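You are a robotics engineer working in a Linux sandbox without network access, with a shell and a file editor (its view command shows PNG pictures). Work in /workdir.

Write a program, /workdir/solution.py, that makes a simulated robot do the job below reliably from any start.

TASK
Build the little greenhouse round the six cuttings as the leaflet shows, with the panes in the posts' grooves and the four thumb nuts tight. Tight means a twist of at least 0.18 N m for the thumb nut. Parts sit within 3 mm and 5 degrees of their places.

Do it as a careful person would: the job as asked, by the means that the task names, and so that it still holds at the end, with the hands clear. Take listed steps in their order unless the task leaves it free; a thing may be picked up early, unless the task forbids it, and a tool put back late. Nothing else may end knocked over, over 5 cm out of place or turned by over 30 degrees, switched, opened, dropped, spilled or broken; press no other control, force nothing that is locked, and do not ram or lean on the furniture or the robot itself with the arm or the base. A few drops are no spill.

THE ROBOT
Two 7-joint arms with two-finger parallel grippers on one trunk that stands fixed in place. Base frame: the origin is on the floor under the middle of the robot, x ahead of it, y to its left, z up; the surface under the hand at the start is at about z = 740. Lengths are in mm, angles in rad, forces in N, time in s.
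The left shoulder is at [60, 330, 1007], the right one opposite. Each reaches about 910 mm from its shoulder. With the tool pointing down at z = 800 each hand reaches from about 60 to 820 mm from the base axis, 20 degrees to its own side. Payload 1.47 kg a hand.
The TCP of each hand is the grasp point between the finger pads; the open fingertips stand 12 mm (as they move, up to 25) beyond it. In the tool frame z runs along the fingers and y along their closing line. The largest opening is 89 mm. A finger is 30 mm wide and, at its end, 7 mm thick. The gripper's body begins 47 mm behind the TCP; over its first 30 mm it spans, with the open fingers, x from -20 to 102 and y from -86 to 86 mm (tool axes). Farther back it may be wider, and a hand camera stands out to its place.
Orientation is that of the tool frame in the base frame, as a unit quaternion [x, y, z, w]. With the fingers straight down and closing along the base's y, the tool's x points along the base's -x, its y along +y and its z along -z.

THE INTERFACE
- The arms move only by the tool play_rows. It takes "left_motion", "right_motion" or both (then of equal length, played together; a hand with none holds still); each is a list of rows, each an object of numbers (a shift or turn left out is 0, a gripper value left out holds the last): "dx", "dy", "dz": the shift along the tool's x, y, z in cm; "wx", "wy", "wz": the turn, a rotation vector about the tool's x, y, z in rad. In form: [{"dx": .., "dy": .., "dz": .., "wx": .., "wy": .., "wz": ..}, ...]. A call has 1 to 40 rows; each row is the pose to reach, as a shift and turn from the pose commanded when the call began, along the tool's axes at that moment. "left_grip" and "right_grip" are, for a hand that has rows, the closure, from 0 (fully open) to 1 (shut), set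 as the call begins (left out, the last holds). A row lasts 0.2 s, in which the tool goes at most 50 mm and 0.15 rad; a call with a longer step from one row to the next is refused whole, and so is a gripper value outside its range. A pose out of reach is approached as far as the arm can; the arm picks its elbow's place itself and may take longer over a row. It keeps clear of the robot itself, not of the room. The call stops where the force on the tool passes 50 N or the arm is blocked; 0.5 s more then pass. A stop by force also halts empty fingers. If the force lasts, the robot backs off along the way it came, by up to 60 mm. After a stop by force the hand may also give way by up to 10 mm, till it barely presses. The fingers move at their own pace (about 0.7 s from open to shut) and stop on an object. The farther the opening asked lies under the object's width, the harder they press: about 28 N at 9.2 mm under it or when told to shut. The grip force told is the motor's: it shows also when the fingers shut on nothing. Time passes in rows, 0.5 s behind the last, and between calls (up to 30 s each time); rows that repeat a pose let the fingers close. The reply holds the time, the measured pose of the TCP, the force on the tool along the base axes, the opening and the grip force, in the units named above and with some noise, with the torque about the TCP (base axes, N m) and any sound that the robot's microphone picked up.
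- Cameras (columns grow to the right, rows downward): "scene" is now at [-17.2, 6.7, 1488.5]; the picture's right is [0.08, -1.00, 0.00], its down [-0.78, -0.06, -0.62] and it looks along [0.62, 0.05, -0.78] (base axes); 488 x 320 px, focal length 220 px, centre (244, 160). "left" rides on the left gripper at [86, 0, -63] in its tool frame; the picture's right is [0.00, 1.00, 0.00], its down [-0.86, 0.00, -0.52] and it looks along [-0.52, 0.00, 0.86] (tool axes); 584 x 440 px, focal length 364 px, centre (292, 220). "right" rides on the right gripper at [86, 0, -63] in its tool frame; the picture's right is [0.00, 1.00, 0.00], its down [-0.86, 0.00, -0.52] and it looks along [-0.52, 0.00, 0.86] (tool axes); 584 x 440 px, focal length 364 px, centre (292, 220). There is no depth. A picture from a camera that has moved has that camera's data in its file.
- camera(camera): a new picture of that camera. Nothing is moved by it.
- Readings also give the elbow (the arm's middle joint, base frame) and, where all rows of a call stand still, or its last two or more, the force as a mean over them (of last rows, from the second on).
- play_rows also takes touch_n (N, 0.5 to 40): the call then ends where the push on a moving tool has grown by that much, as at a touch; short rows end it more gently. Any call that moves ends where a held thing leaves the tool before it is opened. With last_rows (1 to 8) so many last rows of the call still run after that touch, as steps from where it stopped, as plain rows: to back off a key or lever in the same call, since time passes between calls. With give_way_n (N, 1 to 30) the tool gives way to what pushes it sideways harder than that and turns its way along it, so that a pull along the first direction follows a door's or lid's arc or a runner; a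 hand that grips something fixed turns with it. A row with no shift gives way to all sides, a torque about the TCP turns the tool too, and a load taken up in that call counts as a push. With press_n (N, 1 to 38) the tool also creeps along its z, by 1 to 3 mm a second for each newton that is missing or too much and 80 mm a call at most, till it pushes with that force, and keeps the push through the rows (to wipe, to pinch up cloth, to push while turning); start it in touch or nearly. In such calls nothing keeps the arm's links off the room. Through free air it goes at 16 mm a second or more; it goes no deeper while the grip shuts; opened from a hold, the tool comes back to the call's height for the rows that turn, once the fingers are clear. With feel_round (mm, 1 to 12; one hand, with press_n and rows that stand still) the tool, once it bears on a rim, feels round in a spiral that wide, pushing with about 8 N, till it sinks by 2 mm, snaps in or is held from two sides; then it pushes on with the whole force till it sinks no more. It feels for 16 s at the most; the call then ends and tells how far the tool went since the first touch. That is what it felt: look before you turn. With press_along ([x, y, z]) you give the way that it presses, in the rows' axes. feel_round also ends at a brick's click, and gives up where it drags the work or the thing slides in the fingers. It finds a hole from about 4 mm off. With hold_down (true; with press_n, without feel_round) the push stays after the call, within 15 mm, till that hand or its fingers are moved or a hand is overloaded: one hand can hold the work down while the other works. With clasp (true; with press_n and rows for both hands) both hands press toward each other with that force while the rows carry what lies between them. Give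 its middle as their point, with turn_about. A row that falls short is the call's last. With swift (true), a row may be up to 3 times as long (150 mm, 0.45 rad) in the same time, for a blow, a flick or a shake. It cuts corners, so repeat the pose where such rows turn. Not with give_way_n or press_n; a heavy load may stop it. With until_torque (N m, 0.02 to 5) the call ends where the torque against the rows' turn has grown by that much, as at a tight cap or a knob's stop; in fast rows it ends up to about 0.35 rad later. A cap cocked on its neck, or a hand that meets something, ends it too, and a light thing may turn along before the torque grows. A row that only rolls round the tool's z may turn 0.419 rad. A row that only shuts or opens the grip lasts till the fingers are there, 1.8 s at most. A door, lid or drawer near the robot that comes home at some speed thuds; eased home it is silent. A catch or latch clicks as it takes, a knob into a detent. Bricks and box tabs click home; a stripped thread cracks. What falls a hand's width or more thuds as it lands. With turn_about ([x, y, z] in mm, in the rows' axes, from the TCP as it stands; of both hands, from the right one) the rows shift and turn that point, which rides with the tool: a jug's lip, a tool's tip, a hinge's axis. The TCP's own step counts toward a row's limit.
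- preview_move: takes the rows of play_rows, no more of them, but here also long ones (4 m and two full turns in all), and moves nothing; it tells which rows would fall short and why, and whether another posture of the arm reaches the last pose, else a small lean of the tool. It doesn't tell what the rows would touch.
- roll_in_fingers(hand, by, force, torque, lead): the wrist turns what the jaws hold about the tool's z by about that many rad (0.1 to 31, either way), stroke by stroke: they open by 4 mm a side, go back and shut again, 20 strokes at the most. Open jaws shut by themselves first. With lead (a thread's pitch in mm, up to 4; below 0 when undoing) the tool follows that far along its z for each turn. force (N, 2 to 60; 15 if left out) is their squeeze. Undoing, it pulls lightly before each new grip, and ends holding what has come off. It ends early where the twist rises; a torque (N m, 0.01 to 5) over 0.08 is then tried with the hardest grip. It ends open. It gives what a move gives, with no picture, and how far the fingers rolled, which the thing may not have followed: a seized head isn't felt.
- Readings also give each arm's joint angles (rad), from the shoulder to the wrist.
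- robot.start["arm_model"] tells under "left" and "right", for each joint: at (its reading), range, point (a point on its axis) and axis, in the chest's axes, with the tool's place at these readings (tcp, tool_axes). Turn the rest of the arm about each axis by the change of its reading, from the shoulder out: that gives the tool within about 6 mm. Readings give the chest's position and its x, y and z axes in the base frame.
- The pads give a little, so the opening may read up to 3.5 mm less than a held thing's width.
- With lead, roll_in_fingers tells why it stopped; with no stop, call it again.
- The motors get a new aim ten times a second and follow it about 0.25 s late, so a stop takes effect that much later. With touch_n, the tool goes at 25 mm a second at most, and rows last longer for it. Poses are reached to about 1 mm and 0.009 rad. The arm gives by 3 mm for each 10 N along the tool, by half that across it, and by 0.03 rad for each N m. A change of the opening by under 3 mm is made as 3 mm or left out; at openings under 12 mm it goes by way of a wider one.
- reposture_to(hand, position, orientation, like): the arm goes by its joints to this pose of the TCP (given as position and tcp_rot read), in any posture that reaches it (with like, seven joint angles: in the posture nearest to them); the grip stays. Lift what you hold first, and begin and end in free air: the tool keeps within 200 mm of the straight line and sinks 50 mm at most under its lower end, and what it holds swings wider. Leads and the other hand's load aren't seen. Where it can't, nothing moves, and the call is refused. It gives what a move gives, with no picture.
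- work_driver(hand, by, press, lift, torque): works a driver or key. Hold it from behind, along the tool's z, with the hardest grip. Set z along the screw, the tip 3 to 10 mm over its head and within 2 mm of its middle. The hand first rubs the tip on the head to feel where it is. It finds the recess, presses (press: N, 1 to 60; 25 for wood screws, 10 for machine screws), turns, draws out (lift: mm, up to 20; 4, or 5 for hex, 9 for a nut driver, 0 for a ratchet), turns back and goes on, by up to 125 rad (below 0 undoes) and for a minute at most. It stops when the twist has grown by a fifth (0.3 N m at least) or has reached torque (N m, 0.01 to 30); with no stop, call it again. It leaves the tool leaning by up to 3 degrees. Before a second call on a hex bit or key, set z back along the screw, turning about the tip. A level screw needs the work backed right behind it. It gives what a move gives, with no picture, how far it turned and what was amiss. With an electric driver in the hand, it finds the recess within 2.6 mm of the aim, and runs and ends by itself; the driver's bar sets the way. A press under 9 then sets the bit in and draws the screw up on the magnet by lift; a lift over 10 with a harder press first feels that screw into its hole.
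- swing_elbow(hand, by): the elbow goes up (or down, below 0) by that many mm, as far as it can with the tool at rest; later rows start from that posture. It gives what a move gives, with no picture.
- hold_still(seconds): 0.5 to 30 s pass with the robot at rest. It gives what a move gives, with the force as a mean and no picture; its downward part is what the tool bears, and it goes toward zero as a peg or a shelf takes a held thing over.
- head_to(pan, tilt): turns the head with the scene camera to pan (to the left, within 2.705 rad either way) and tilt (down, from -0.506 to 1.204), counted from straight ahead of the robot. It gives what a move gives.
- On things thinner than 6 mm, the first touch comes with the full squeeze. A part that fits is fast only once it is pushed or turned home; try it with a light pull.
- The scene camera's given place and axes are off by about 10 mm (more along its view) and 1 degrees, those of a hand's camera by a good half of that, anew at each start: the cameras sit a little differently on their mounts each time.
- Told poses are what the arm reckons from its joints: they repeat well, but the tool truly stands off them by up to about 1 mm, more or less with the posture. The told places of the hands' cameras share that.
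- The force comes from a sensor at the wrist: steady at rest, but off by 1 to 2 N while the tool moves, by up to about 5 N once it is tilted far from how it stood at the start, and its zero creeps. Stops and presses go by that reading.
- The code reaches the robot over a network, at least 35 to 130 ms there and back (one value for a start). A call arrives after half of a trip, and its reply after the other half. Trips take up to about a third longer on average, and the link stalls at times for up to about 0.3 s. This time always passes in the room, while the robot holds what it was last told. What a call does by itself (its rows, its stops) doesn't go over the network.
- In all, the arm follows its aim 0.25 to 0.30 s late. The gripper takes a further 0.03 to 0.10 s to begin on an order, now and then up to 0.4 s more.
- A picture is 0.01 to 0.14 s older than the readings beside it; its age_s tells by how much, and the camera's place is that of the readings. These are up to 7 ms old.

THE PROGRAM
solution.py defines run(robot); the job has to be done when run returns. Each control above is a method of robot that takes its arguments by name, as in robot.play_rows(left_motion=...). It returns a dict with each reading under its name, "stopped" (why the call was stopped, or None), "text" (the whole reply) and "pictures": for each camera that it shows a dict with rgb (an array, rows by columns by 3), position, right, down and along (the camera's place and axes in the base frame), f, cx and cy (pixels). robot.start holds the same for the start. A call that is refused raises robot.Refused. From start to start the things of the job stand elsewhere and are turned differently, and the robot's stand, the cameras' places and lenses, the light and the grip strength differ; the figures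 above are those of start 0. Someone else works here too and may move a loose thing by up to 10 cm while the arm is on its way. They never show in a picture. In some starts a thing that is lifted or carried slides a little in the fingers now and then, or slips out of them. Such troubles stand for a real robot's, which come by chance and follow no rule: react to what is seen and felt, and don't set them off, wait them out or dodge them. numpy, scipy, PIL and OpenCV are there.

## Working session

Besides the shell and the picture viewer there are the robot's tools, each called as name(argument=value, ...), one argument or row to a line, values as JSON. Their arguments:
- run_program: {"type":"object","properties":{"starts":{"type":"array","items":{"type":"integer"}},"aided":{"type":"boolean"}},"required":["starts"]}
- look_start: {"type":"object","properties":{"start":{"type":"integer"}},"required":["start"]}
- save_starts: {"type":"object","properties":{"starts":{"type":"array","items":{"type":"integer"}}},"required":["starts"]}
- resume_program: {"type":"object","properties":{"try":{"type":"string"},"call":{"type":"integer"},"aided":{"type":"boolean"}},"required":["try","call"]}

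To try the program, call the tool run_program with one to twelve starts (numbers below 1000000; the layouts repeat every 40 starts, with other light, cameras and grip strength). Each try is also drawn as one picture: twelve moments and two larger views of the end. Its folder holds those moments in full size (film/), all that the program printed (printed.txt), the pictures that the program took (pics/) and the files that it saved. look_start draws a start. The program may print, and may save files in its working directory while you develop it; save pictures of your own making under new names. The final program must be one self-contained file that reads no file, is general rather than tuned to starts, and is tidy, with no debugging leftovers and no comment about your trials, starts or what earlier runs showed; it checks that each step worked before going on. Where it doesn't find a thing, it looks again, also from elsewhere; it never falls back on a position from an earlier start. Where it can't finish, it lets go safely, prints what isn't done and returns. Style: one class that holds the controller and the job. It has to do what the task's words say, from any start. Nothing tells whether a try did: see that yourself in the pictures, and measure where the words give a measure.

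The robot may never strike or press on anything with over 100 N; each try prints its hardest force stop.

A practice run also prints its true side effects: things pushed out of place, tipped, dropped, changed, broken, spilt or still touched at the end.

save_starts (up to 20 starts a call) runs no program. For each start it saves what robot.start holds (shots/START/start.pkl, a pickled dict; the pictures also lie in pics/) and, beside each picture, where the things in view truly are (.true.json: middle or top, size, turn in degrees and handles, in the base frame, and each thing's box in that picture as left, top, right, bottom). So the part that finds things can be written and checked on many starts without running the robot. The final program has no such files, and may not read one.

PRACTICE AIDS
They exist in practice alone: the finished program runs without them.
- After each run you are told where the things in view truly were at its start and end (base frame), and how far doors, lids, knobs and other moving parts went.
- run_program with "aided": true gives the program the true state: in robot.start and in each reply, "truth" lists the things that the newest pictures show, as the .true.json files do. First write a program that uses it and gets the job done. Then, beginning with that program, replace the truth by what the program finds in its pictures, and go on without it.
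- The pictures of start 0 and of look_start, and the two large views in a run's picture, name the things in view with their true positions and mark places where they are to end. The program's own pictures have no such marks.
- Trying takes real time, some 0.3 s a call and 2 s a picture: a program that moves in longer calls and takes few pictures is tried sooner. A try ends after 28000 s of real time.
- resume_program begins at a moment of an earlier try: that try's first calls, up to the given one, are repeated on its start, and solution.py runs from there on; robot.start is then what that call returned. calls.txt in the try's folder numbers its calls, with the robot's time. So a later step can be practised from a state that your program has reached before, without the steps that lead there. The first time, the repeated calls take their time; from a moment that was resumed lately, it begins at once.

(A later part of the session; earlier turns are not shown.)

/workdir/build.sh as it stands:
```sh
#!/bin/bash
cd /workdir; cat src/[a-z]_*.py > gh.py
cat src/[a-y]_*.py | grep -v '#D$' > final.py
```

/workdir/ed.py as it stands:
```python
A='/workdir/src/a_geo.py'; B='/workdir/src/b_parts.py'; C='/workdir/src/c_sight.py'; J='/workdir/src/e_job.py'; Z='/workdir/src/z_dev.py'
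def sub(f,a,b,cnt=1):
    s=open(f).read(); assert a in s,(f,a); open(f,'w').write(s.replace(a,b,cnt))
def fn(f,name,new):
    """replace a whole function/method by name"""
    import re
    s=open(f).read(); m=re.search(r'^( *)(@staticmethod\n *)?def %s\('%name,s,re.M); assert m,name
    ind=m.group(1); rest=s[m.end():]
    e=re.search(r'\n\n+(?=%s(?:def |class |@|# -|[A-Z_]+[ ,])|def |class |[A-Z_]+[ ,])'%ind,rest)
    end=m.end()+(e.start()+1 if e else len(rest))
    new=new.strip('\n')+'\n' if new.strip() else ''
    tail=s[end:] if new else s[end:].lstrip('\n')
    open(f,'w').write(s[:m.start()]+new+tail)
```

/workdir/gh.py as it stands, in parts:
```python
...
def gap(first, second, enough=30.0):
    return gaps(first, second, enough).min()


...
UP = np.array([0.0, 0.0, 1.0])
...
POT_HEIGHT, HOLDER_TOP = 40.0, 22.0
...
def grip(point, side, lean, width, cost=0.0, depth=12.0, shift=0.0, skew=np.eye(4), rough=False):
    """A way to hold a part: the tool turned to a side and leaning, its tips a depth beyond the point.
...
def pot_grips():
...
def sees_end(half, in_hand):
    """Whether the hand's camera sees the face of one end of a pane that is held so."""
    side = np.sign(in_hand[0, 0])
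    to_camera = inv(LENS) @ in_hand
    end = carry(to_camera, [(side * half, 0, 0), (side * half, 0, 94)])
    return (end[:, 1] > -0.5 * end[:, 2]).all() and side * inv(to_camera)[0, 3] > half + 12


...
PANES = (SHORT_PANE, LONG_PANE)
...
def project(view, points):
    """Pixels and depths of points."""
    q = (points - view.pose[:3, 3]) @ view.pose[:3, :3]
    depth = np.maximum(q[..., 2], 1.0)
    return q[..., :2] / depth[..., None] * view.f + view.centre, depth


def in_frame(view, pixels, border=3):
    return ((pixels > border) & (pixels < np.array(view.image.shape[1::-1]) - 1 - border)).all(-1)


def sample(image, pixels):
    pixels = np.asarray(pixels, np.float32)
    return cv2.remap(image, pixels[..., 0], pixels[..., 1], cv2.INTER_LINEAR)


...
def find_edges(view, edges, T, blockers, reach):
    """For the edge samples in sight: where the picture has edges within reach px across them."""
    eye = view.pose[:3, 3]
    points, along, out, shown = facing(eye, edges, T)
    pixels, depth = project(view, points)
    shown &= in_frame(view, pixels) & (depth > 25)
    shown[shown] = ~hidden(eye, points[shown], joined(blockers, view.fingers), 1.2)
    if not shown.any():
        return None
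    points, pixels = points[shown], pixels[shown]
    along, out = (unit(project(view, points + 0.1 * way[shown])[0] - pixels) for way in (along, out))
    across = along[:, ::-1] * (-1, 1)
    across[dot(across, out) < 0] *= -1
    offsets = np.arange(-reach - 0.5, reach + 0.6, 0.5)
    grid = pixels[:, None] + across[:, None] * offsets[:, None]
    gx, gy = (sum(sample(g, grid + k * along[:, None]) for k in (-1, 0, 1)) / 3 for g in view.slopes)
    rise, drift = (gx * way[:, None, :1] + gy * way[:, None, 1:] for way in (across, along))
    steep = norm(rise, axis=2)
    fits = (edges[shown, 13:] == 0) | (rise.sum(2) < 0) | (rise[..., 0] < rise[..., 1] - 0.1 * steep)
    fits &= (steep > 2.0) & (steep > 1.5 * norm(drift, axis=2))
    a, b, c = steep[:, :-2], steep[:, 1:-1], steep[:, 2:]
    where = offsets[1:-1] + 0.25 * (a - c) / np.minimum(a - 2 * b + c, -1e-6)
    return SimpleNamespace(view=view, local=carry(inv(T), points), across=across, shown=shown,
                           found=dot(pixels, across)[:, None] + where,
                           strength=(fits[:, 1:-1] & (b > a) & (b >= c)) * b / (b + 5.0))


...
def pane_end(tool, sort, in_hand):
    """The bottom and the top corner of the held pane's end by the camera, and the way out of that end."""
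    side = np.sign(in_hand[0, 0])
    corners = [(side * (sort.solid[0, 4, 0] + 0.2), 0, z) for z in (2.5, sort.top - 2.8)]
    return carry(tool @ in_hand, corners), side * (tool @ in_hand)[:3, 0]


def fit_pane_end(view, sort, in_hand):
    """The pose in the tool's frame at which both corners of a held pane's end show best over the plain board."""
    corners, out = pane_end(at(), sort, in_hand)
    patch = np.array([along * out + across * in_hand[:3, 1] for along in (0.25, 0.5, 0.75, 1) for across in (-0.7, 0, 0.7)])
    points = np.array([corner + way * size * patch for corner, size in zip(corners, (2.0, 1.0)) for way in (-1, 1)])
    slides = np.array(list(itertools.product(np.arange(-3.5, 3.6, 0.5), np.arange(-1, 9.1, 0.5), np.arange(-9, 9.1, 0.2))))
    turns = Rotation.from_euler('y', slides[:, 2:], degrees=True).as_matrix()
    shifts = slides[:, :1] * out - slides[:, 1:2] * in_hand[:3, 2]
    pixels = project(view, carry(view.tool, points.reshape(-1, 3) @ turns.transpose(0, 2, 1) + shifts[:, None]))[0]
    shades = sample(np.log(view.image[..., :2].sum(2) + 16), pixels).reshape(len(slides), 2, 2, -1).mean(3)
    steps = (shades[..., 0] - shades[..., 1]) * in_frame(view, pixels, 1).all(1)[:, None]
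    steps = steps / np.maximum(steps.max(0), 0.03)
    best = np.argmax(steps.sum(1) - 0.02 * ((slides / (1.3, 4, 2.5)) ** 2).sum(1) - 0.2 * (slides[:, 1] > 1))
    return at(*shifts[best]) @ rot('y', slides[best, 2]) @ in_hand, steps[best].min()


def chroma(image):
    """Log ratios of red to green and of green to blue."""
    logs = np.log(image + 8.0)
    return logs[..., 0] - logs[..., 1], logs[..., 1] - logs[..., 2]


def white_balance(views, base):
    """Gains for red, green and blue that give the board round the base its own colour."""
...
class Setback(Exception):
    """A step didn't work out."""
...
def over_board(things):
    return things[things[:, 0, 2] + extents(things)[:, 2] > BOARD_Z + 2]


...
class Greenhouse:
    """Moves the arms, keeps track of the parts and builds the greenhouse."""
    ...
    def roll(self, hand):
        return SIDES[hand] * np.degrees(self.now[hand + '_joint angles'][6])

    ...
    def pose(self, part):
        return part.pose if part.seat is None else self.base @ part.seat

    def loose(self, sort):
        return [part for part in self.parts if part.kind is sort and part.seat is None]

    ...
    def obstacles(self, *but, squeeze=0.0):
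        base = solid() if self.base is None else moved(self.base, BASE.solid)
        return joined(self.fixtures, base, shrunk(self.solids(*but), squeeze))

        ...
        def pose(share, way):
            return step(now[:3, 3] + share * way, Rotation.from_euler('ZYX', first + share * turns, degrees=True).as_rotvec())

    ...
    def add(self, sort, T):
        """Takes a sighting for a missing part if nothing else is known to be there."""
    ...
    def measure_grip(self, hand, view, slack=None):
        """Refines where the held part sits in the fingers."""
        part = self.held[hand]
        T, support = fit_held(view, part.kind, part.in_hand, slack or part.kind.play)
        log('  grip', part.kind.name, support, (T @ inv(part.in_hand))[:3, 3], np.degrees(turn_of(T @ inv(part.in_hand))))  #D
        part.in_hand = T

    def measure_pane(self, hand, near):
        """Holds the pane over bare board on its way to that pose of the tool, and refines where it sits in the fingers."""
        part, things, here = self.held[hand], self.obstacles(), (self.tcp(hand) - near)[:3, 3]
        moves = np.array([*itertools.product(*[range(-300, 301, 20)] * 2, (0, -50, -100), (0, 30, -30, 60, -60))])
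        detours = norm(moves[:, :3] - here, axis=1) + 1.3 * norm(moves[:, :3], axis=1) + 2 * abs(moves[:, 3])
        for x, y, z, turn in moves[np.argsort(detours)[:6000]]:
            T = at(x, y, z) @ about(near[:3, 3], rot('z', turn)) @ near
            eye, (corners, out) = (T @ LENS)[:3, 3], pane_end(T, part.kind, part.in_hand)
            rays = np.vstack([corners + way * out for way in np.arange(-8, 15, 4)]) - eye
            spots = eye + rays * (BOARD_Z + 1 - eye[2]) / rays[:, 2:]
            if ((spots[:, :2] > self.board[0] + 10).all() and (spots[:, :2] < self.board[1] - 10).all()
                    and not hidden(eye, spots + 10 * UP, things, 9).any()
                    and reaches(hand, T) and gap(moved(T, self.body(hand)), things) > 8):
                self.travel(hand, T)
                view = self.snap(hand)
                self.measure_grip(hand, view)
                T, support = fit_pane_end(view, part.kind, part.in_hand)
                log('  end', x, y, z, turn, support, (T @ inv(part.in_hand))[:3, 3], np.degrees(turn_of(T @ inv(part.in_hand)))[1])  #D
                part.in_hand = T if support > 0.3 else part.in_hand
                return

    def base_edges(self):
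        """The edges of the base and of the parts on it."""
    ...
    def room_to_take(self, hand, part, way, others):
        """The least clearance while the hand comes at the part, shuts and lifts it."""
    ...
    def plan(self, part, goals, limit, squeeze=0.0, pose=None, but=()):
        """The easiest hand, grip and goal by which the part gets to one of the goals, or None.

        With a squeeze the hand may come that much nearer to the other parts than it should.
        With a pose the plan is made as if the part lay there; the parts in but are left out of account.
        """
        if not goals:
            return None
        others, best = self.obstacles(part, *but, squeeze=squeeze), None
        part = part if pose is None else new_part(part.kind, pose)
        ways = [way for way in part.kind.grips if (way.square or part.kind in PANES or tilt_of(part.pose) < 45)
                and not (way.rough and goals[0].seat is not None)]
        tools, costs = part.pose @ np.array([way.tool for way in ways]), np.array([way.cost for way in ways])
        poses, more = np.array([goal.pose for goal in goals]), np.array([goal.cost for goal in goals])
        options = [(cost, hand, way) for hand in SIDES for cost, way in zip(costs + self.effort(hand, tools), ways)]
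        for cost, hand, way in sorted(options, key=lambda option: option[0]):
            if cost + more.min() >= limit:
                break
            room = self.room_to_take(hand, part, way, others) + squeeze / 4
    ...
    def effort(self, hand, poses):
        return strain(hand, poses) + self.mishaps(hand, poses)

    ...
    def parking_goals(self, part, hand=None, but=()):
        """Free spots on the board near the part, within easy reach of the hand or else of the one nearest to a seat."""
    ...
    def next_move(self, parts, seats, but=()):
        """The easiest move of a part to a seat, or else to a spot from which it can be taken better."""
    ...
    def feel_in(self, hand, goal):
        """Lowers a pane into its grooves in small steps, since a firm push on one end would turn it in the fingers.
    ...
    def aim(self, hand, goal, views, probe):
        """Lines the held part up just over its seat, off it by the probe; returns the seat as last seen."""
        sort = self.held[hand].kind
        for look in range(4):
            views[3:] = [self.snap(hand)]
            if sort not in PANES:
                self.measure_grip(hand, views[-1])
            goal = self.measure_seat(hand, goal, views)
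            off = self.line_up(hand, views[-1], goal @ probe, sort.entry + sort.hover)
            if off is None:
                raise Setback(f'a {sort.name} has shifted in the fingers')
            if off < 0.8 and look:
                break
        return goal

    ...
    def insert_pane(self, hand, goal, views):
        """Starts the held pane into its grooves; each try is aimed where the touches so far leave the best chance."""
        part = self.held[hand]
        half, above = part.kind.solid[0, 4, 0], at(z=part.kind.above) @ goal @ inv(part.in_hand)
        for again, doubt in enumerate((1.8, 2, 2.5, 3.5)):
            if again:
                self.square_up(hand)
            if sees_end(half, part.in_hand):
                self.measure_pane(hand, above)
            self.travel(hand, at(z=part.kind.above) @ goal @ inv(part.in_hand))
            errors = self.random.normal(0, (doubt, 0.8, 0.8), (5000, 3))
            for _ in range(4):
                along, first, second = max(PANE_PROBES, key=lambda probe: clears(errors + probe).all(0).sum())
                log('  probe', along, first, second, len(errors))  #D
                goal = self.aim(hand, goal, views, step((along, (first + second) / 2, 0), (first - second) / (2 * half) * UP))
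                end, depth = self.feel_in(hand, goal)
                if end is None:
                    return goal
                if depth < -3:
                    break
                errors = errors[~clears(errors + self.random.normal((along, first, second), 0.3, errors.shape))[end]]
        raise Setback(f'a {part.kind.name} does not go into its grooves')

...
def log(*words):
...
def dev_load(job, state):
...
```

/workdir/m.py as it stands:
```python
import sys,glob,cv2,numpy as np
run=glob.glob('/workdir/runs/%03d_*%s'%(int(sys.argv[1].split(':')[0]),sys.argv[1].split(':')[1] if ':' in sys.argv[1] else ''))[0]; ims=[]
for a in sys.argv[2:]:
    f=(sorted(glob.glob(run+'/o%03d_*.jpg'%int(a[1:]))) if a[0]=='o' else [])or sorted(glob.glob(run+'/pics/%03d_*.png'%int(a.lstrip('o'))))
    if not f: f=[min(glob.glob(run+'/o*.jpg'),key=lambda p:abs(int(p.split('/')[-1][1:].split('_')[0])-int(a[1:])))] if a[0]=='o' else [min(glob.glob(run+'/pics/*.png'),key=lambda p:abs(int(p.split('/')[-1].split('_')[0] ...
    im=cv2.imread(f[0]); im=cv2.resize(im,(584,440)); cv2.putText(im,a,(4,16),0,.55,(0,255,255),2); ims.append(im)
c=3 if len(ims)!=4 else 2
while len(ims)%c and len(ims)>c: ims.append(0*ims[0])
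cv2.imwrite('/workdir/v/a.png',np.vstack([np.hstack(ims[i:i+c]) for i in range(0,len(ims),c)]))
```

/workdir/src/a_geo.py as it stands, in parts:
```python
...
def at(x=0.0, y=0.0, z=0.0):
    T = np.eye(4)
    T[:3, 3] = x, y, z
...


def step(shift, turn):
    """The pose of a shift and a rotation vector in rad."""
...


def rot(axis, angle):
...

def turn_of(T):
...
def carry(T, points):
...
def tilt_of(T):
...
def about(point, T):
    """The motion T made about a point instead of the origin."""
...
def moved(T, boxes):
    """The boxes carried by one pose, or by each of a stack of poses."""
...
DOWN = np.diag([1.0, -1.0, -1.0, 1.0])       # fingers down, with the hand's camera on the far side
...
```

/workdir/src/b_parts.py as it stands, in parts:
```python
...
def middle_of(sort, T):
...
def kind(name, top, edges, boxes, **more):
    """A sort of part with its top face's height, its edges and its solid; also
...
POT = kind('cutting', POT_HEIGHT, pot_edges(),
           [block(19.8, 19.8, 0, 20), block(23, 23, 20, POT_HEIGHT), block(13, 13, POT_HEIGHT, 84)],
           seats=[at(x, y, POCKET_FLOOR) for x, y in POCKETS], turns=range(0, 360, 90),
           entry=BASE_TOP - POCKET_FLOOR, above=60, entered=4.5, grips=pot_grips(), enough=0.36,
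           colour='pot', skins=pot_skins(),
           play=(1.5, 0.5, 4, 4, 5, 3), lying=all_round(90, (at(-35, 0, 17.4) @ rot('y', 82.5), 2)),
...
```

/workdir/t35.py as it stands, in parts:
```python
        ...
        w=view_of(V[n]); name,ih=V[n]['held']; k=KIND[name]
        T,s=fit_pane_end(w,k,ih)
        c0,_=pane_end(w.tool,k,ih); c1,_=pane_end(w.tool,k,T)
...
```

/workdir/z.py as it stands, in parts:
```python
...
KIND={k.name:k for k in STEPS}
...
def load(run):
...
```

View /workdir/v/a.png

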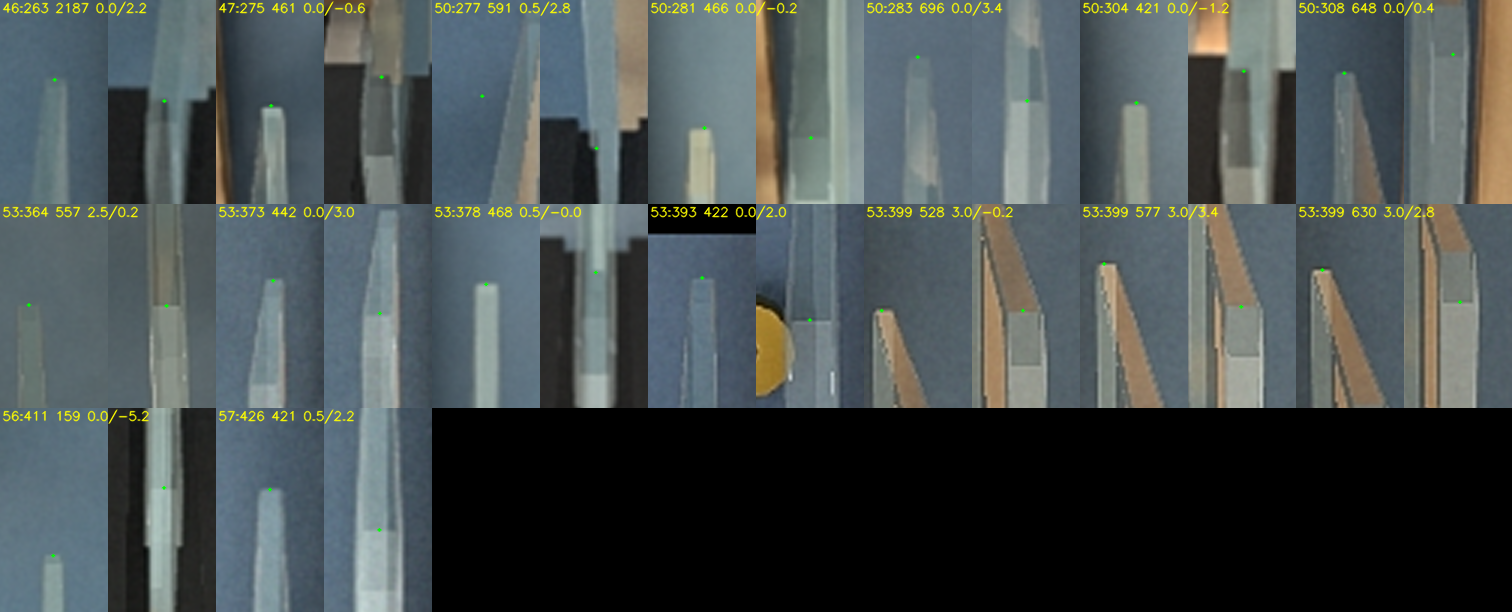

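```bash
cd /workdir; cat > t39.py <<'EOF'
from ed import *
fn(C,'fit_pane_end','''def fit_pane_end(view, sort, in_hand):
    """The pose in the tool's frame at which both corners of a held pane's end show best over the plain board.

    The bottom corner is the tip of a narrow strip, the top corner a step in colour along that strip.
    """
    logs = cv2.blur(np.log(view.image + 8), (3, 3))
    strip = logs - (np.roll(logs, 8, 1) + np.roll(logs, -8, 1)) / 2
    steps, ends = (norm(np.roll(image, 2, 0) - np.roll(image, -2, 0), axis=2) for image in (logs, strip))
    tips = np.minimum(steps, ends) / (1 + (norm(np.roll(strip, 3, 0), axis=2) / 0.07) ** 2)
    corners, out = pane_end(at(), sort, in_hand)
    turns = np.array(list(itertools.product(np.arange(-7, 7.1, 0.5), np.arange(-9, 9.1, 0.2))))
    slides = np.array(list(itertools.product(np.arange(-3.5, 3.6, 0.5), (-1, -0.5, 0, 0.5, *range(1, 10)))))
    poses = np.array([about(20 * UP, rot('x', tilt)) @ rot('y', turn) for tilt, turn in turns])
    shifts, shown = slides[:, :1] * out - slides[:, 1:] * in_hand[:3, 2], []
    for corner, image in zip(corners, (tips, cv2.blur(steps, (3, 1)))):
        pixels = project(view, carry(view.tool, (poses[:, :3] @ np.r_[corner, 1])[:, None] + shifts))[0]
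        contrast = sample(image, pixels) * in_frame(view, pixels, 5)
        shown.append(contrast / (contrast + 0.15))
    doubts = (0.03 * (turns / (2, 2.5)) ** 2 + 0.35 * np.minimum((turns / 1.5) ** 2, 1)).sum(1)[:, None]
    doubts = doubts + 0.03 * ((slides / (1.3, 4)) ** 2).sum(1) + 0.3 * (slides[:, 1] > 1)
    i, j = np.unravel_index(np.argmax(np.log(np.add(shown, 0.02)).sum(0) - doubts), doubts.shape)
    return at(*shifts[j]) @ poses[i] @ in_hand, min(shown[0][i, j], shown[1][i, j])
''')
sub(J,'''                self.measure_grip(hand, view)
                T, support = fit_pane_end(view, part.kind, part.in_hand)
                log('  end', x, y, z, turn, support, (T @ inv(part.in_hand))[:3, 3], np.degrees(turn_of(T @ inv(part.in_hand)))[1])  #D
                part.in_hand = T if support > 0.3 else part.in_hand
                return
''','''                T, support = fit_pane_end(view, part.kind, part.in_hand)
                log('  end', x, y, z, turn, support, (T @ inv(part.in_hand))[:3, 3], np.degrees(turn_of(T @ inv(part.in_hand))))  #D
                part.in_hand = T if support > 0.3 else part.in_hand
                self.measure_grip(hand, view)
                return
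''',1)
sub(J,'''        """Lines the held part up just over its seat, off it by the probe; returns the seat as last seen."""''',
'''        """Lines the held part up just over its seat, off it by the probe; returns the seat as last seen, or None at a touch."""''',1)
sub(J,'''                raise Setback(f'a {sort.name} has shifted in the fingers')
''','''                return None
''',1)
sub(J,'''        """Starts the held pane into its grooves; each try is aimed where the touches so far leave the best chance."""
''','''        """Starts the held pane into its grooves; each try is aimed where the touches so far leave the best chance.

        If they fail, the pane is squared up on the board, and then taken to be straight and measured in turn.
        """
''',1)
sub(J,'''            if sees_end(half, part.in_hand):
                self.measure_pane(hand, above)
''','''            if again != 2 and sees_end(half, part.in_hand):
                self.measure_pane(hand, above)
''',1)
sub(J,'''                goal = self.aim(hand, goal, views, step((along, (first + second) / 2, 0), (first - second) / (2 * half) * UP))
                end, depth = self.feel_in(hand, goal)
                if end is None:
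                    return goal
''','''                seen = self.aim(hand, goal, views, step((along, (first + second) / 2, 0), (first - second) / (2 * half) * UP))
                if seen is None:
                    log('  touched on the way down')  #D
                    break
                goal = seen
                end, depth = self.feel_in(hand, goal)
                if end is None:
                    return goal
''',1)
sub(J,"If they fail, the pane is squared up on the board, and then taken to be straight and measured in turn.","If a round of tries fails, the pane is squared up on the board; in one round that is trusted over the picture.",1)
EOF
python3 t39.py; ./build.sh; cat > t40.py <<'EOF'
from z import *
E=pickle.load(open('ends.pkl','rb'))
for run,n,w,name,ih,old in E:
    if run=='56:411' and 'long' in name: continue
    w.image=w.image.astype(np.float32); k=KIND[name]
    T,s=fit_pane_end(w,k,ih); d=T@inv(ih); t=np.degrees(turn_of(d))
    if norm(t)>0.9 or s<0.3: print(run,n,'%.2f'%s,d[:3,3],t)
EOF
python3 t40.py; python3 m.py 57:420 o188 o255 o350 >/dev/null; ls runs/057_start420/film | head -20
```

```text
46:263 2187 0.55 [ 0.5 -0.   0.5] [0.  2.2 0. ]
50:277 591 0.57 [ 1.65 -2.09  0.83] [-5.99  7.99 -0.42]
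50:283 696 0.48 [ 1.07 -0.   -0.93] [ 0.   3.4 -0. ]
50:304 421 0.60 [1.65 0.   0.72] [ 0.  -1.2  0. ]
53:364 557 0.38 [0.04 0.87 0.52] [2.5 0.2 0. ]
53:373 442 0.63 [-0.22 -0.   -1.1 ] [ 0.  3. -0.]
53:393 422 0.66 [-0.04  0.   -0.5 ] [0. 2. 0.]
53:399 528 0.66 [ 0.    1.05 -0.97] [ 3.   -0.2  -0.01]
53:399 577 0.62 [ 0.07  1.05 -0.97] [3.   3.4  0.09]
53:399 630 0.68 [ 0.53  1.05 -0.44] [3.   2.8  0.07]
56:411 159 0.49 [0.67 0.   0.9 ] [ 0.  -5.2  0. ]
57:426 421 0.62 [-0.5   0.18 -0.5 ] [0.5  2.2  0.01]
00_0s.png
01_78s.png
02_156s.png
03_320s.png
04_545s.png
05_994s.png
06_1264s.png
07_1745s.png
08_2150s.png
09_2974s.png
10_3507s.png
11_3952s.png
```

```bash
cd /workdir; python3 m.py 57:420 155 166 180 184 244 248
```

```text
(no output)
```

View /workdir/v/a.png

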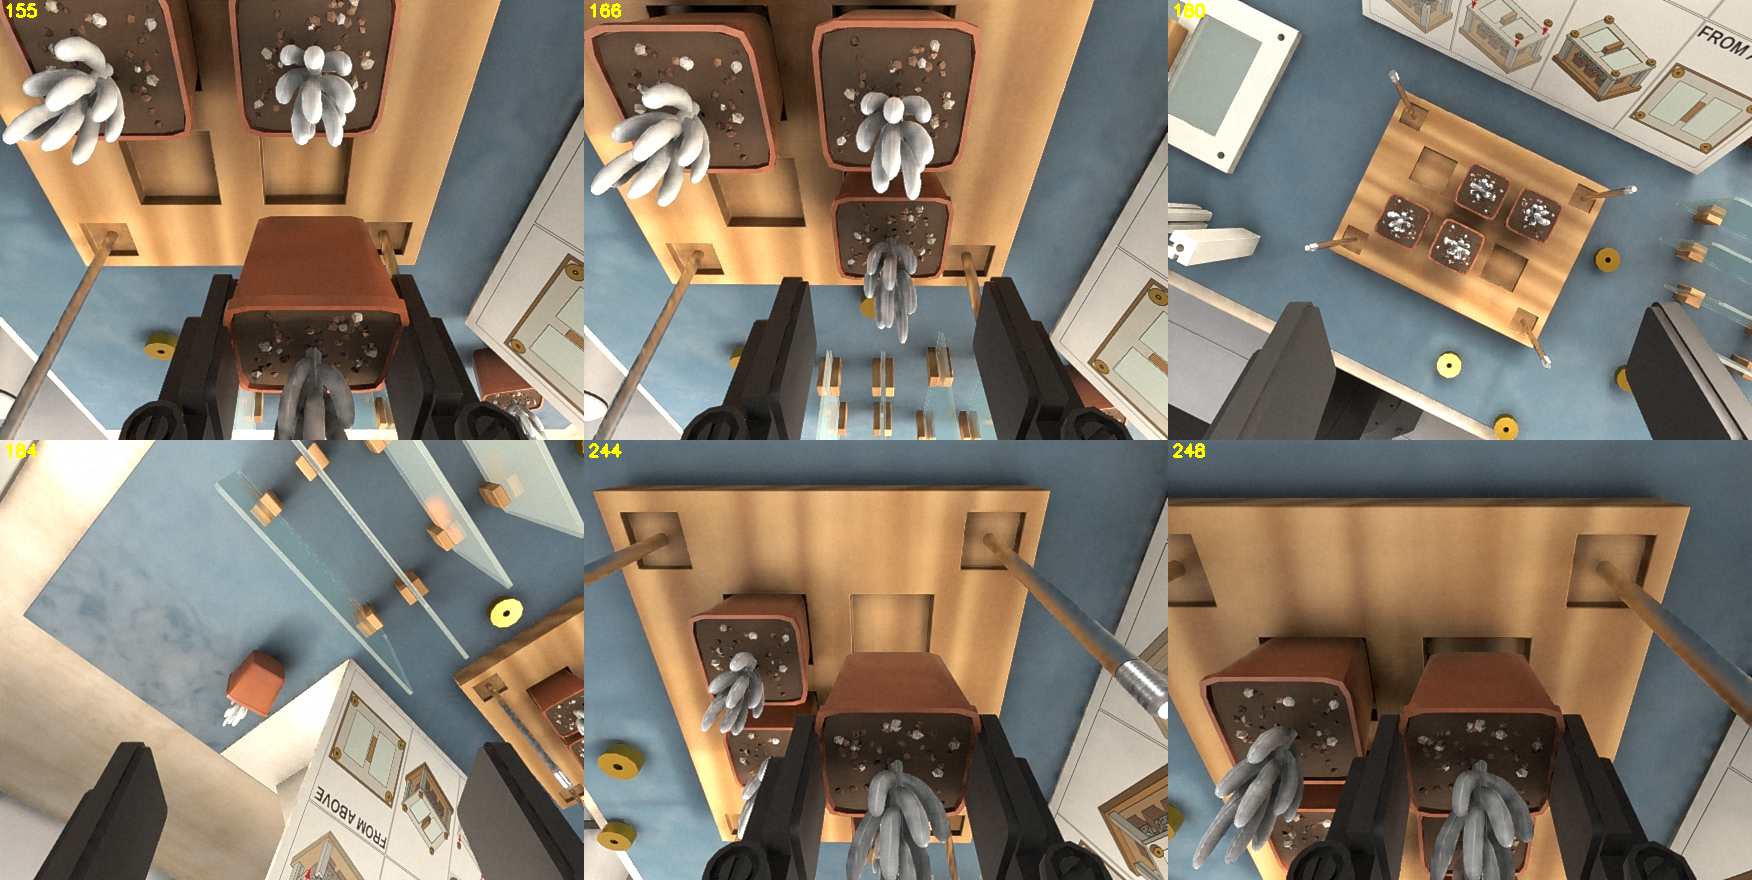

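```bash
cd /workdir; sed -n 235,364p src/b_parts.py; cat > t41.py <<'EOF'
from z import *
import time
class R: start={}; Refused=Exception
job=Greenhouse(R); dev_load(job,'runs/057_start420/end.pkl')
part=job.loose(POT)[0]; print(part.pose, job.board, job.failed)
P=part.pose.copy(); mid=middle_of(POT,P)
t=time.time()
for y in (-350,-400,-450,-500,-550,-600):
    row=[]
    for x in (660,700,740,770,800,830):
        part.pose=at(x-mid[0],y-mid[1])@P
        if gap(moved(part.pose,POT.solid),over_board(job.obstacles(part)))<0: row.append('  x '); continue
        m=job.plan(part,job.parking_goals(part),60)
        row.append('%4.0f'%m.cost if m else '  - ')
    print(y,*row,time.time()-t)
EOF
python3 t41.py
```

```text
def pane_grips(half):
    grips = []
    for side, lean, slant in itertools.product((0, 180), range(-10, 41, 5), (0, 5, -5, 10, -10, 16, -16, 21, -21)):
        depth = 20 if abs(slant) <= 5 else 14 if abs(slant) <= 10 else 9
        for offset in range(-30, int(half) - 15, 10):
            point = (offset * (1 - side / 90), 0, 94 + 12 - depth)
            grips.append(grip(point, side, lean, 3.0, (slant / 5) ** 2 + (offset / 35) ** 2, skew=rot('x', slant)))
    rims = ([at(x, 0, 94) for x in np.linspace(16 - half, half - 16, 7)]
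            + [at(end * half, 0, z) @ rot('y', 90 * end) for end in (1, -1) for z in (25, 50, 75)])
    for rim, flip, side, lean, slant in itertools.product(rims, (0, 180), (0, 180), *[range(-45, 46, 15)] * 2):
        a, b = np.radians([abs(lean), abs(slant)])
        deepest = 13 - 7.6 * b + 5 * np.sin(a)
        way = grip((0, 0, 0), side, lean, 3.0, 4 + (slant / 15) ** 2, (deepest - 15 * np.sin(a)) / np.cos(a), 0, rot('x', slant), True)
        way.span = max(3.0, 2 * (deepest * np.sin(b) + 4.5) / np.cos(b) - 22)
        way.tool, way.in_hand = about(47 * UP, rot('x', flip)) @ rim @ way.tool, way.in_hand @ inv(rim)
        grips.append(way)
    for way in grips:
        way.cost += 0 if way.rough or sees_end(half, way.in_hand) else 8
    return grips


def roof_grips():
    return [grip((0, 0, 25 + 15 * np.sin(np.radians(abs(lean)))), side, lean, *((16.0, 0.0), (68.0, 1.0))[side // 90 % 2])
            for side in range(0, 360, 90) for lean in range(-30, 31, 5)]


def nut_grips():
    """Ways to hold a nut by its rim: from its top, from its side if it stands on edge, and from its underside."""
    holds = [(6, 0), (6, 7), (6, -7), (3, 0), (3, 3), (3, 7), (3, -7)]
    corners = [(0, 0), (0, 7), (0, -7), (3, 11), (3, -11)]
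    leans = [0, 5, 10, 15, 20, 30, 45, -10, -20, -30, -45]
    return [grip((0, 0, z), side, over + lean, 26.5, abs(lean) / 10 + abs(shift) / 7 + (6 - depth) / 3, depth, shift,
                 rough=(over, lean, depth, shift) != (0, 0, 6, 0))
            for over, z, more in ((0, 8, [60, 75]), (180, 5.5, [-5])) for side in range(0, 360, 15) for lean in leans + more
            for depth, shift in holds + corners * (abs(lean) > 20)]


def righted(sort, T):
    """Of the two poses of a part that is alike at both ends, the one with its top up or toward the robot."""
    flipped = T @ about(sort.top / 2 * UP, rot('x', 180))
    return flipped if sort is not ROOF and 3 * T[2, 2] - T[0, 2] < 0 else T


def middle_of(sort, T):
    return carry(T, sort.top / 2 * UP)


def laid_flat(sort, T):
    """The pose in which a pane that slopes a little lies flat on the board."""
    middle, turn = middle_of(sort, T), Rotation.align_vectors([UP], [T[:3, 1] * np.sign(T[2, 1])])[0].as_rotvec()
    return at(z=BOARD_Z + 1.5 - middle[2]) @ about(middle, step((0, 0, 0), turn)) @ T


def all_round(stride, *options):
    """The poses, each with its cost, with the part turned to each of its sides."""
    return [(T @ rot('z', side), cost) for T, cost in options for side in range(0, 360, stride)]


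def kind(name, top, edges, boxes, **more):
    """A sort of part with its top face's height, its edges and its solid; also

    seats: where its sort belongs on the base; turns: those that leave it the same;
    entry and above: how far over its seat it may first touch, and is clear of its neighbours;
    hover and entered: how far over its entry it is lined up, and how far under it it has surely gone in;
    signs, enough: the edges by which it is found on the board, and the support that they need;
    colour, skins: its colour as a whole and patch by patch; grips: the ways to hold it;
    play: how far it may shift and turn in the fingers, as far as its edges tell, along and about the tool's axes;
    slide: how far it may slide down between the fingers and still be held;
    fallen: the edges that show when it has fallen over; wire: a few of them; spines: its long edges and their halves;
    stands, lying: poses on the board, each with a cost, from which it falls upright, or comes to rest on one side.
    """
    usual = dict(colour=None, signs=edges, fallen=edges, enough=0.45, hover=4, entered=6, stands=[], lying=[],
                 play=(1.5, 0.5, 4, 0.7, 5, 0.7), slide=21)
    return SimpleNamespace(name=name, top=top, edges=edges, solid=solid(*boxes), **{**usual, **more})


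def pane_kind(name, half, seats):
    return kind(name, 94, pane_edges(half), [block(half, 1.5, 0, 94)], seats=seats, turns=(0, 180), entry=95, above=127,
                hover=9, entered=7, enough=0.3, signs=np.vstack([pane_edges(half), holder_edges(half)]), grips=pane_grips(half),
                play=(0.01, 0.5, 0.01, 0.5, 0.01, 0.5), fallen=vivid(frame(half, 1.5, 94, 6)), wire=frame(half, 0.01, 94, 26),
                spines=[(at(), half), (at(half, 0, 47) @ rot('y', 90), 47)])


BASE = kind('base', BASE_TOP, base_edges(),
            [block(96, 124, 0, BASE_TOP)] + [block(3, 3, BASE_TOP, ROD_TIP, x, y) for x, y in CORNERS])
POT = kind('cutting', POT_HEIGHT, pot_edges(),
           [block(19.8, 19.8, 0, 20), block(23, 23, 20, POT_HEIGHT), block(13, 13, POT_HEIGHT, 84)],
           seats=[at(x, y, POCKET_FLOOR) for x, y in POCKETS], turns=range(0, 360, 90),
           entry=BASE_TOP - POCKET_FLOOR, above=60, entered=4.5, grips=pot_grips(), enough=0.36,
           colour='pot', skins=pot_skins(),
           play=(1.5, 0.5, 4, 4, 5, 3), lying=all_round(90, (at(-35, 0, 17.4) @ rot('y', 82.5), 2)),
           stands=all_round(90, (about((17, 0, 0), rot('y', 10)), 2)))
POST = kind('post', 100, post_edges(), [block(12, 12, 0, 100)],
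            seats=[at(x, y, POST_FLOOR) @ rot('z', turn) for (x, y), turn in zip(CORNERS, (180, 90, -90, 0))],
            turns=(0,), entry=ROD_TIP - POST_FLOOR, above=ROD_TIP - POST_FLOOR + 30, grips=post_grips(), slide=30,
            lying=all_round(90, (at(-50, 0, 12) @ rot('y', 90), 2)),
            wire=frame(12, 12, 100, 14), spines=[(at(12, 12, 50) @ rot('y', 90), 50)])
SHORT_PANE = pane_kind('short pane', 67.5, [at(0, y, BASE_TOP) for y in (103, -103)])
LONG_PANE = pane_kind('long pane', 95.5, [at(x, 0, BASE_TOP) @ rot('z', 90) for x in (75, -75)])
ROOF = kind('roof', 10, roof_edges(), [block(90, 118, 0, 10), block(34, 8, 10, 32)], seats=[at(z=WALL_TOP)],
            turns=(0, 180), entry=ROD_TIP - WALL_TOP, above=ROD_TIP - WALL_TOP + 20, grips=roof_grips(),
            play=(2, 0.5, 3, 2, 4, 1), wire=roof_edges()[::6],
            spines=[(at(90, 0, 10) @ rot('z', 90), 118), (at(0, 118, 10), 90)])
NUT = kind('thumb nut', 13, np.vstack([nut_rim(), nut_holes()]), [block(12.5, 12.5, 0, 13)],
           seats=[at(x, y, WALL_TOP + 10) for x, y in CORNERS], turns=range(0, 360, 15), entry=11, above=26,
           grips=nut_grips(), play=(0.3, 0.3, 3, 0.3, 2, 0.3), colour='brass',
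           stands=all_round(15, *[(about((13.2, 0, 0), rot('y', tilt)) @ at(z=-2), tilt / 10) for tilt in (20, 35)]),
           lying=all_round(15, *[(rot('y', 90 + more) @ at(-13.2, 0, -13), more / 3) for more in (0, 7, 14)]),
           skins={'brass': skin(ring(13.2, 20), [(0.2, 0), (0.5, 0), (0.5, 4), (0.8, 4), (1, 4), (1, 7), (1, 10),
                                                 (1, 13), (0.8, 13), (0.5, 13), (0.2, 13)])})
PANES = (SHORT_PANE, LONG_PANE)
STEPS = (POT, POST, SHORT_PANE, LONG_PANE, ROOF, NUT)
ROD_EDGES, FINGER_EDGES = rod_edges(), finger_edges()
NUT_RIM, NUT_MARKS, NUT_CORE = nut_rim(), np.vstack([nut_holes(), nut_collar()]), solid(block(11, 11, 5.5, 11.5))
NUT_OVER = about(8.5 * UP, rot('x', 180))
RIB_GRIPS = [grip((x, y, POCKET_FLOOR + 2 + 15 * np.sin(np.radians(lean))), side + turn, lean, width, cost, 0)
             for places, side, width, cost in (([(0, 0), (0, 58), (0, -58)], 90, 21.2, 0),
                                               (list(itertools.product((31, -31), (29, -29))), 0, 17.2, 1))
             for x, y in places for turn in (0, 180) for lean in (0, 5)]
HANDLE_GRIPS = [grip((0, 0, WALL_TOP + 25 + 15 * np.sin(np.radians(abs(lean)))), side, lean, 16.0)
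                for side in (0, 180) for lean in range(-35, 36, 5)]
BACK_OFF, LIFT, RELEASE, OVERHANG = 55.0, 32.0, 5.5, 39.0
NUT_TORQUE = 0.28
PATIENCE = 32
ROUND = [(1, 0), (1, 1), (0, 1), (-1, 1), (-1, 0), (-1, -1), (0, -1), (1, -1), (1, 0), (0, 0), (0, 0)]
FLOORS = (0, 22, 44, 66, 96, 127)
JIGGLES = [(0, 0), (0, 0), (2, 0), (0, 1.5), (1, 0.5), (0, 2.5), (3, 0)]
PROBES = [(0, 0), (0, 0), (1, 0), (-1, 0), (0, 1), (0, -1), (2, 0), (-2, 0), (1, 1), (-1, -1), (1, -1), (-1, 1)]
SLOT_PROBES = [(aside, turn) for turn in (0, 1, -1) for aside in (0, 1, -1, 2, -2)]
PANE_PROBES = list(itertools.product((0, 2, -2, 4, -4, 6, -6), (0, 1.2, -1.2), (0, 1.2, -1.2)))
[[   0.23    0.12    0.97  825.13]
 [  -0.97    0.03    0.22 -380.97]
 [   0.     -0.99    0.12  766.15]
 [   0.      0.      0.      1.  ]] (array([ 359.61, -534.29]), array([917.32, 361.71])) {'left': [], 'right': []}
-350   x    x    -    -    -    -  24.33166003227234
-400   x    x    -    -    -    -  48.119298458099365
-450   x    x    -    -    -    -  71.05385208129883
-500   x    -    -    -    -    -  101.8169949054718
-550   -    14   -    -    -    -  139.42893409729004
-600   -    -    -    -    -    -  176.1017870903015
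```

```bash
cd /workdir; grep -n "def pot_grips" -A22 src/b_parts.py; grep -n "^def grip" -A22 src/b_parts.py;  grep -n "^def strain" -B32 -A22 src/a_geo.py src/b_parts.py | cut -d- -f3- ; cat > t42.py <<'EOF'
from z import *
import time
class R: start={}; Refused=Exception
job=Greenhouse(R); dev_load(job,'runs/057_start420/end.pkl')
part=job.loose(POT)[0]
P=part.pose.copy(); mid=middle_of(POT,P)
for x,y in ((700,-500),(740,-450),(770,-400),(800,-380),(815,-340)):
    part.pose=at(x-mid[0],y-mid[1])@P
    others=job.obstacles(part); ways=[w for w in POT.grips if w.square]
    e=job.effort('right',part.pose@np.array([w.tool for w in ways]))
    ok=[(round(w.cost+c,1),round(tilt_of(part.pose@w.tool@DOWN)),round(job.room_to_take('right',part,w,others))) for w,c in zip(ways,e) if np.isfinite(c) and job.room_to_take('right',part,w,others)>=1]
    G=job.parking_goals(part)
    print(x,y,len(ways),np.isfinite(e).sum(),len(ok),sorted(ok)[:6],len(G),sum(tilt_of(g.pose)>45 for g in G),{tuple(np.round(g.pose[:2,3]/30)*30) for g in G if tilt_of(g.pose)<1})
print([(p.kind.name,np.round(p.pose[:2,3])) for p in job.parts if p.seat is None])
EOF
python3 t42.py
```

```text
198:def pot_grips():
199-    sides, top = range(0, 360, 90), (0, 0, POT_HEIGHT)
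200-    square = itertools.product(sides, range(-80, 81, 5), (18, 9))
201-    askew = itertools.product(sides, range(0, 66, 5), (0, 12, -12, 22, -22, 30, -30),
202-                              ((11, 0), (11, 12), (11, -12), (7, 6), (7, -6)))
203-    grips = [grip(top, side, lean, 46.0, (18 - depth) / 10, depth) for side, lean, depth in square]
204-    for side, lean, turn, (depth, shift) in askew:
205-        if turn or shift:
206-            grips.append(grip(top, side, lean, 46.0, 12.5 - depth + (turn / 12) ** 2 + abs(shift) / 6, depth, shift, rot('z', turn)))
207-            grips[-1].span *= np.cos(np.radians(turn)) + abs(np.sin(np.radians(turn)))
208-    return grips
209-
210-
211-def post_grips():
212-    grips = [grip((0, 0, 76), side, lean, 24.0, (12 - depth) / 6, depth) for side in range(0, 360, 90)
213-             for lean in range(-90, 91, 5) for depth in ((12, 4, -1) if abs(lean) > 35 else (12,))]
214-    grips += [grip((0, 0, 52), side, lean, 24.0, 2 + (12 - depth) / 6, depth, rough=True) for side in range(0, 360, 90)
215-              for lean in (45, 60, 75, 90, -45, -60, -75, -90) for depth in (12, 4)]
216-    flip = about(50 * UP, rot('z', 90) @ rot('x', 180))
217-    return grips + [SimpleNamespace(**{**vars(way), 'tool': flip @ way.tool, 'cost': way.cost + 2, 'rough': True})
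218-                    for way in grips if abs(way.lean) > 35]
219-
220-
186:def grip(point, side, lean, width, cost=0.0, depth=12.0, shift=0.0, skew=np.eye(4), rough=False):
187-    """A way to hold a part: the tool turned to a side and leaning, its tips a depth beyond the point.
188-
189-    The tool may come at the part askew, and the closing pads then turn it square.
190-    Its span is how wide the part is between the pads as the tool comes at it, and its width how wide once they have shut.
191-    A rough grip serves only to set the part down where it can be taken better.
192-    """
193-    tool = at(*point) @ rot('z', side) @ rot('y', -lean) @ DOWN @ at(x=shift, z=depth - fingertip(width))
194-    return SimpleNamespace(tool=about(point, skew) @ tool, in_hand=inv(tool), width=width, span=width, lean=lean,
195-                           cost=cost, square=np.allclose(skew, np.eye(4)), rough=rough)
196-
197-
198-def pot_grips():
199-    sides, top = range(0, 360, 90), (0, 0, POT_HEIGHT)
200-    square = itertools.product(sides, range(-80, 81, 5), (18, 9))
201-    askew = itertools.product(sides, range(0, 66, 5), (0, 12, -12, 22, -22, 30, -30),
202-                              ((11, 0), (11, 12), (11, -12), (7, 6), (7, -6)))
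203-    grips = [grip(top, side, lean, 46.0, (18 - depth) / 10, depth) for side, lean, depth in square]
204-    for side, lean, turn, (depth, shift) in askew:
205-        if turn or shift:
206-            grips.append(grip(top, side, lean, 46.0, 12.5 - depth + (turn / 12) ** 2 + abs(shift) / 6, depth, shift, rot('z', turn)))
207-            grips[-1].span *= np.cos(np.radians(turn)) + abs(np.sin(np.radians(turn)))
208-    return grips
    return joined(fingers(opening), solid(
        block(16, 58 + 28 * opening / OPEN, -115, -47), block(27, 52, -80, -47),
        block(37, 52, -150, -80), block(50, 54, -290, -150),
        (-60, -30, -20, 20, -120, -80), (73, 105, -17, 17, -90, -48), (30, 90, -12, 12, -150, -85)))


def arm_state(hand, poses):
    """Spare reach, wrist bend (below 0 if flipped) and wrist roll of an arm with its elbow up.

    The spare reach also runs out where the wrist comes near the trunk or the other shoulder.
    """
    poses = np.reshape(poses, (-1, 4, 4))
    z = poses[:, :3, 2]
    flange = poses[:, :3, 3] - WRIST_TO_TCP * z - SHOULDERS[hand]
    outward = unit(flange - dot(flange, z)[:, None] * z)
    spare = UPPER_ARM + FOREARM - norm(flange - WRIST_OFFSET * outward, axis=1)
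    for _ in range(3):
        wrist = flange - WRIST_OFFSET * outward
        span, line = norm(wrist, axis=1, keepdims=True), unit(wrist)
        up = unit([0, 0, 1] - line[:, 2:] * line)
        cosine = (FOREARM ** 2 + span ** 2 - UPPER_ARM ** 2) / (2 * FOREARM * span)
        dip = np.arccos(np.clip(cosine, -1, 1)) + FOREARM_KINK
        forearm = line * np.cos(dip) - up * np.sin(dip)
        outward = unit(forearm - dot(forearm, z)[:, None] * z)
    inside = -up * np.cos(dip) - line * np.sin(dip)
    bend = np.degrees(np.arccos(dot(forearm, z)))
    bend[dot(inside, z) < -0.25 * np.sin(np.radians(bend))] *= -1
    roll = np.degrees(np.arctan2(dot(np.cross(poses[:, :3, 0], outward), z), dot(poses[:, :3, 0], outward)))
    aloof = np.minimum(np.hypot(flange[:, 0], 0.65 * (flange[:, 1] + 2 * SHOULDERS[hand][1])) - 126, flange[:, 0] - 20)
    return np.where(aloof < 40, np.minimum(spare, aloof), spare), bend, roll


src/a_geo.py:214:def strain(hand, poses):
    """How awkward each pose is for the arm; infinite at or near a joint's limit."""
    spare, bend, roll = arm_state(hand, poses)
    within = (spare > 5) & (spare < 450) & (bend > 22) & (bend < 158) & (abs(roll) < 145)
    lean = np.degrees(np.arccos(np.clip(-np.reshape(poses, (-1, 16))[:, 10], -1, 1)))
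    cramped = np.maximum(0, np.maximum(35 - spare, (spare - 340) / 2))
    return np.where(within, (cramped / 30) ** 2 + (roll / 120) ** 4 + (lean / 25) ** 2, np.inf)


def reaches(hand, poses):
    return bool(np.isfinite(strain(hand, poses)).all())


def glide(hand, A, B, stride, turn, roll):
    """Poses from A to B: straight, and turning the way round that keeps the wrist in its range."""
    swings, headings = [], []
    for T, near in ((A, roll), (B, None)):
        swing, heading = swing_twist(T @ DOWN)
        near = arm_state(hand, T)[2][0] if near is None else near
        near += bearing(T[:3, 3] - SHOULDERS[hand])
        swings.append(swing)
        headings.append(near + wrap(heading - near))
    angle = np.hypot(np.degrees(norm(swings[1] - swings[0])), headings[1] - headings[0])
700 -500 488 12 0 [] 480 120 {(np.float64(510.0), np.float64(120.0)), (np.float64(420.0), np.float64(-420.0)), (np.float64(750.0), np.float64(-360.0)), (np.float64(450.0), np.float64(-480.0)), (np.float64(450.0), np.float64(-390.0)), (np.float64(750.0), np.float64(-420.0))}
740 -450 488 0 0 [] 472 112 {(np.float64(510.0), np.float64(120.0)), (np.float64(420.0), np.float64(-420.0)), (np.float64(750.0), np.float64(-360.0)), (np.float64(450.0), np.float64(-450.0)), (np.float64(480.0), np.float64(-420.0)), (np.float64(750.0), np.float64(-420.0))}
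770 -400 488 0 0 [] 476 116 {(np.float64(510.0), np.float64(120.0)), (np.float64(750.0), np.float64(-360.0)), (np.float64(480.0), np.float64(-480.0)), (np.float64(420.0), np.float64(-480.0)), (np.float64(750.0), np.float64(-420.0)), (np.float64(450.0), np.float64(-420.0))}
800 -380 488 0 0 [] 476 116 {(np.float64(510.0), np.float64(120.0)), (np.float64(750.0), np.float64(-360.0)), (np.float64(480.0), np.float64(-480.0)), (np.float64(420.0), np.float64(-480.0)), (np.float64(750.0), np.float64(-420.0)), (np.float64(450.0), np.float64(-420.0))}
815 -340 488 0 0 [] 476 116 {(np.float64(510.0), np.float64(120.0)), (np.float64(750.0), np.float64(-360.0)), (np.float64(480.0), np.float64(-480.0)), (np.float64(420.0), np.float64(-480.0)), (np.float64(750.0), np.float64(-420.0)), (np.float64(450.0), np.float64(-420.0))}
[('roof', array([585., 299.])), ('post', array([430., 258.])), ('post', array([430., 196.])), ('post', array([430., 320.])), ('post', array([430., 133.])), ('long pane', array([ 685., -385.])), ('long pane', array([ 640., -386.])), ('short pane', array([ 595., -386.])), ('short pane', array([ 550., -385.])), ('thumb nut', array([ 482., -324.])), ('thumb nut', array([ 592., -245.])), ('thumb nut', array([ 408., -138.])), ('thumb nut', array([ 373., -226.])), ('cutting', array([ 796., -344.]))]
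```

```bash
cd /workdir; cat > t39.py <<'EOF'
from ed import *
fn(B,'pot_grips','''def pot_grips():
    """Ways to hold a pot by its rim; the rough ones are for a pot that lies where the hand has to lean to reach it."""
    sides, top = range(0, 360, 90), (0, 0, POT_HEIGHT)
    square = itertools.product(sides, range(-80, 81, 5), (18, 9))
    askew = itertools.product(sides, range(0, 66, 5), (0, 12, -12, 22, -22, 30, -30),
                              ((11, 0), (11, 12), (11, -12), (7, 6), (7, -6)))
    lying = itertools.product(sides, np.outer((1, -1), range(50, 131, 10)).flat, (0, 12, -12, 22, -22), ((12, 0), (3, 0)))
    grips = [grip(top, side, lean, 46.0, (18 - depth) / 10, depth) for side, lean, depth in square]
    for rough, (side, lean, turn, (depth, shift)) in [*zip(itertools.repeat(False), askew), *zip(itertools.repeat(True), lying)]:
        if turn or shift or rough:
            cost = (2 + (12 - depth) / 3 if rough else 12.5 - depth) + (turn / 12) ** 2 + abs(shift) / 6
            grips.append(grip((0, 0, POT_HEIGHT - 4 * rough), side, lean, 46.0, cost, depth, shift, rot('z', turn), rough))
            grips[-1].span *= np.cos(np.radians(turn)) + abs(np.sin(np.radians(turn)))
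    return grips
''')
sub(J,"if (way.square or part.kind in PANES or tilt_of(part.pose) < 45)","if (way.square or way.rough or part.kind in PANES or tilt_of(part.pose) < 45)",1)
EOF
python3 t39.py; ./build.sh; cat > t42.py <<'EOF'
from z import *
import time
class R: start={}; Refused=Exception
job=Greenhouse(R); dev_load(job,'runs/057_start420/end.pkl')
part=job.loose(POT)[0]
P=part.pose.copy(); mid=middle_of(POT,P)
for x,y in ((740,-450),(770,-400),(800,-380),(815,-340)):
  row=[]
  for yaw in range(0,360,30):
    part.pose=at(x,y)@rot('z',yaw)@at(-mid[0],-mid[1])@P
    others=job.obstacles(part); ways=[w for w in POT.grips if w.square or w.rough]
    e=job.effort('right',part.pose@np.array([w.tool for w in ways]))
    ok=[round(w.cost+c) for w,c in zip(ways,e) if np.isfinite(c) and job.room_to_take('right',part,w,others)>=1]
    row.append('%3d'%min(ok) if ok else '  -')
  print(x,y,*row)
part.pose=at(815,-340)@at(-mid[0],-mid[1])@P
t=time.time(); m=job.next_move([part],[]); print(time.time()-t)
EOF
python3 t42.py
```

```text
740 -450   2   1   -   -   -   2   2   -   -   -   2   2
770 -400   2   2   3   -   2   0   0   2   -   3   2   2
800 -380   7   3   4   3   3   3   0   0   4   3   3   4
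815 -340   -   -   -  10   -   -   -   3   7   9  10   -
47.30503034591675
```

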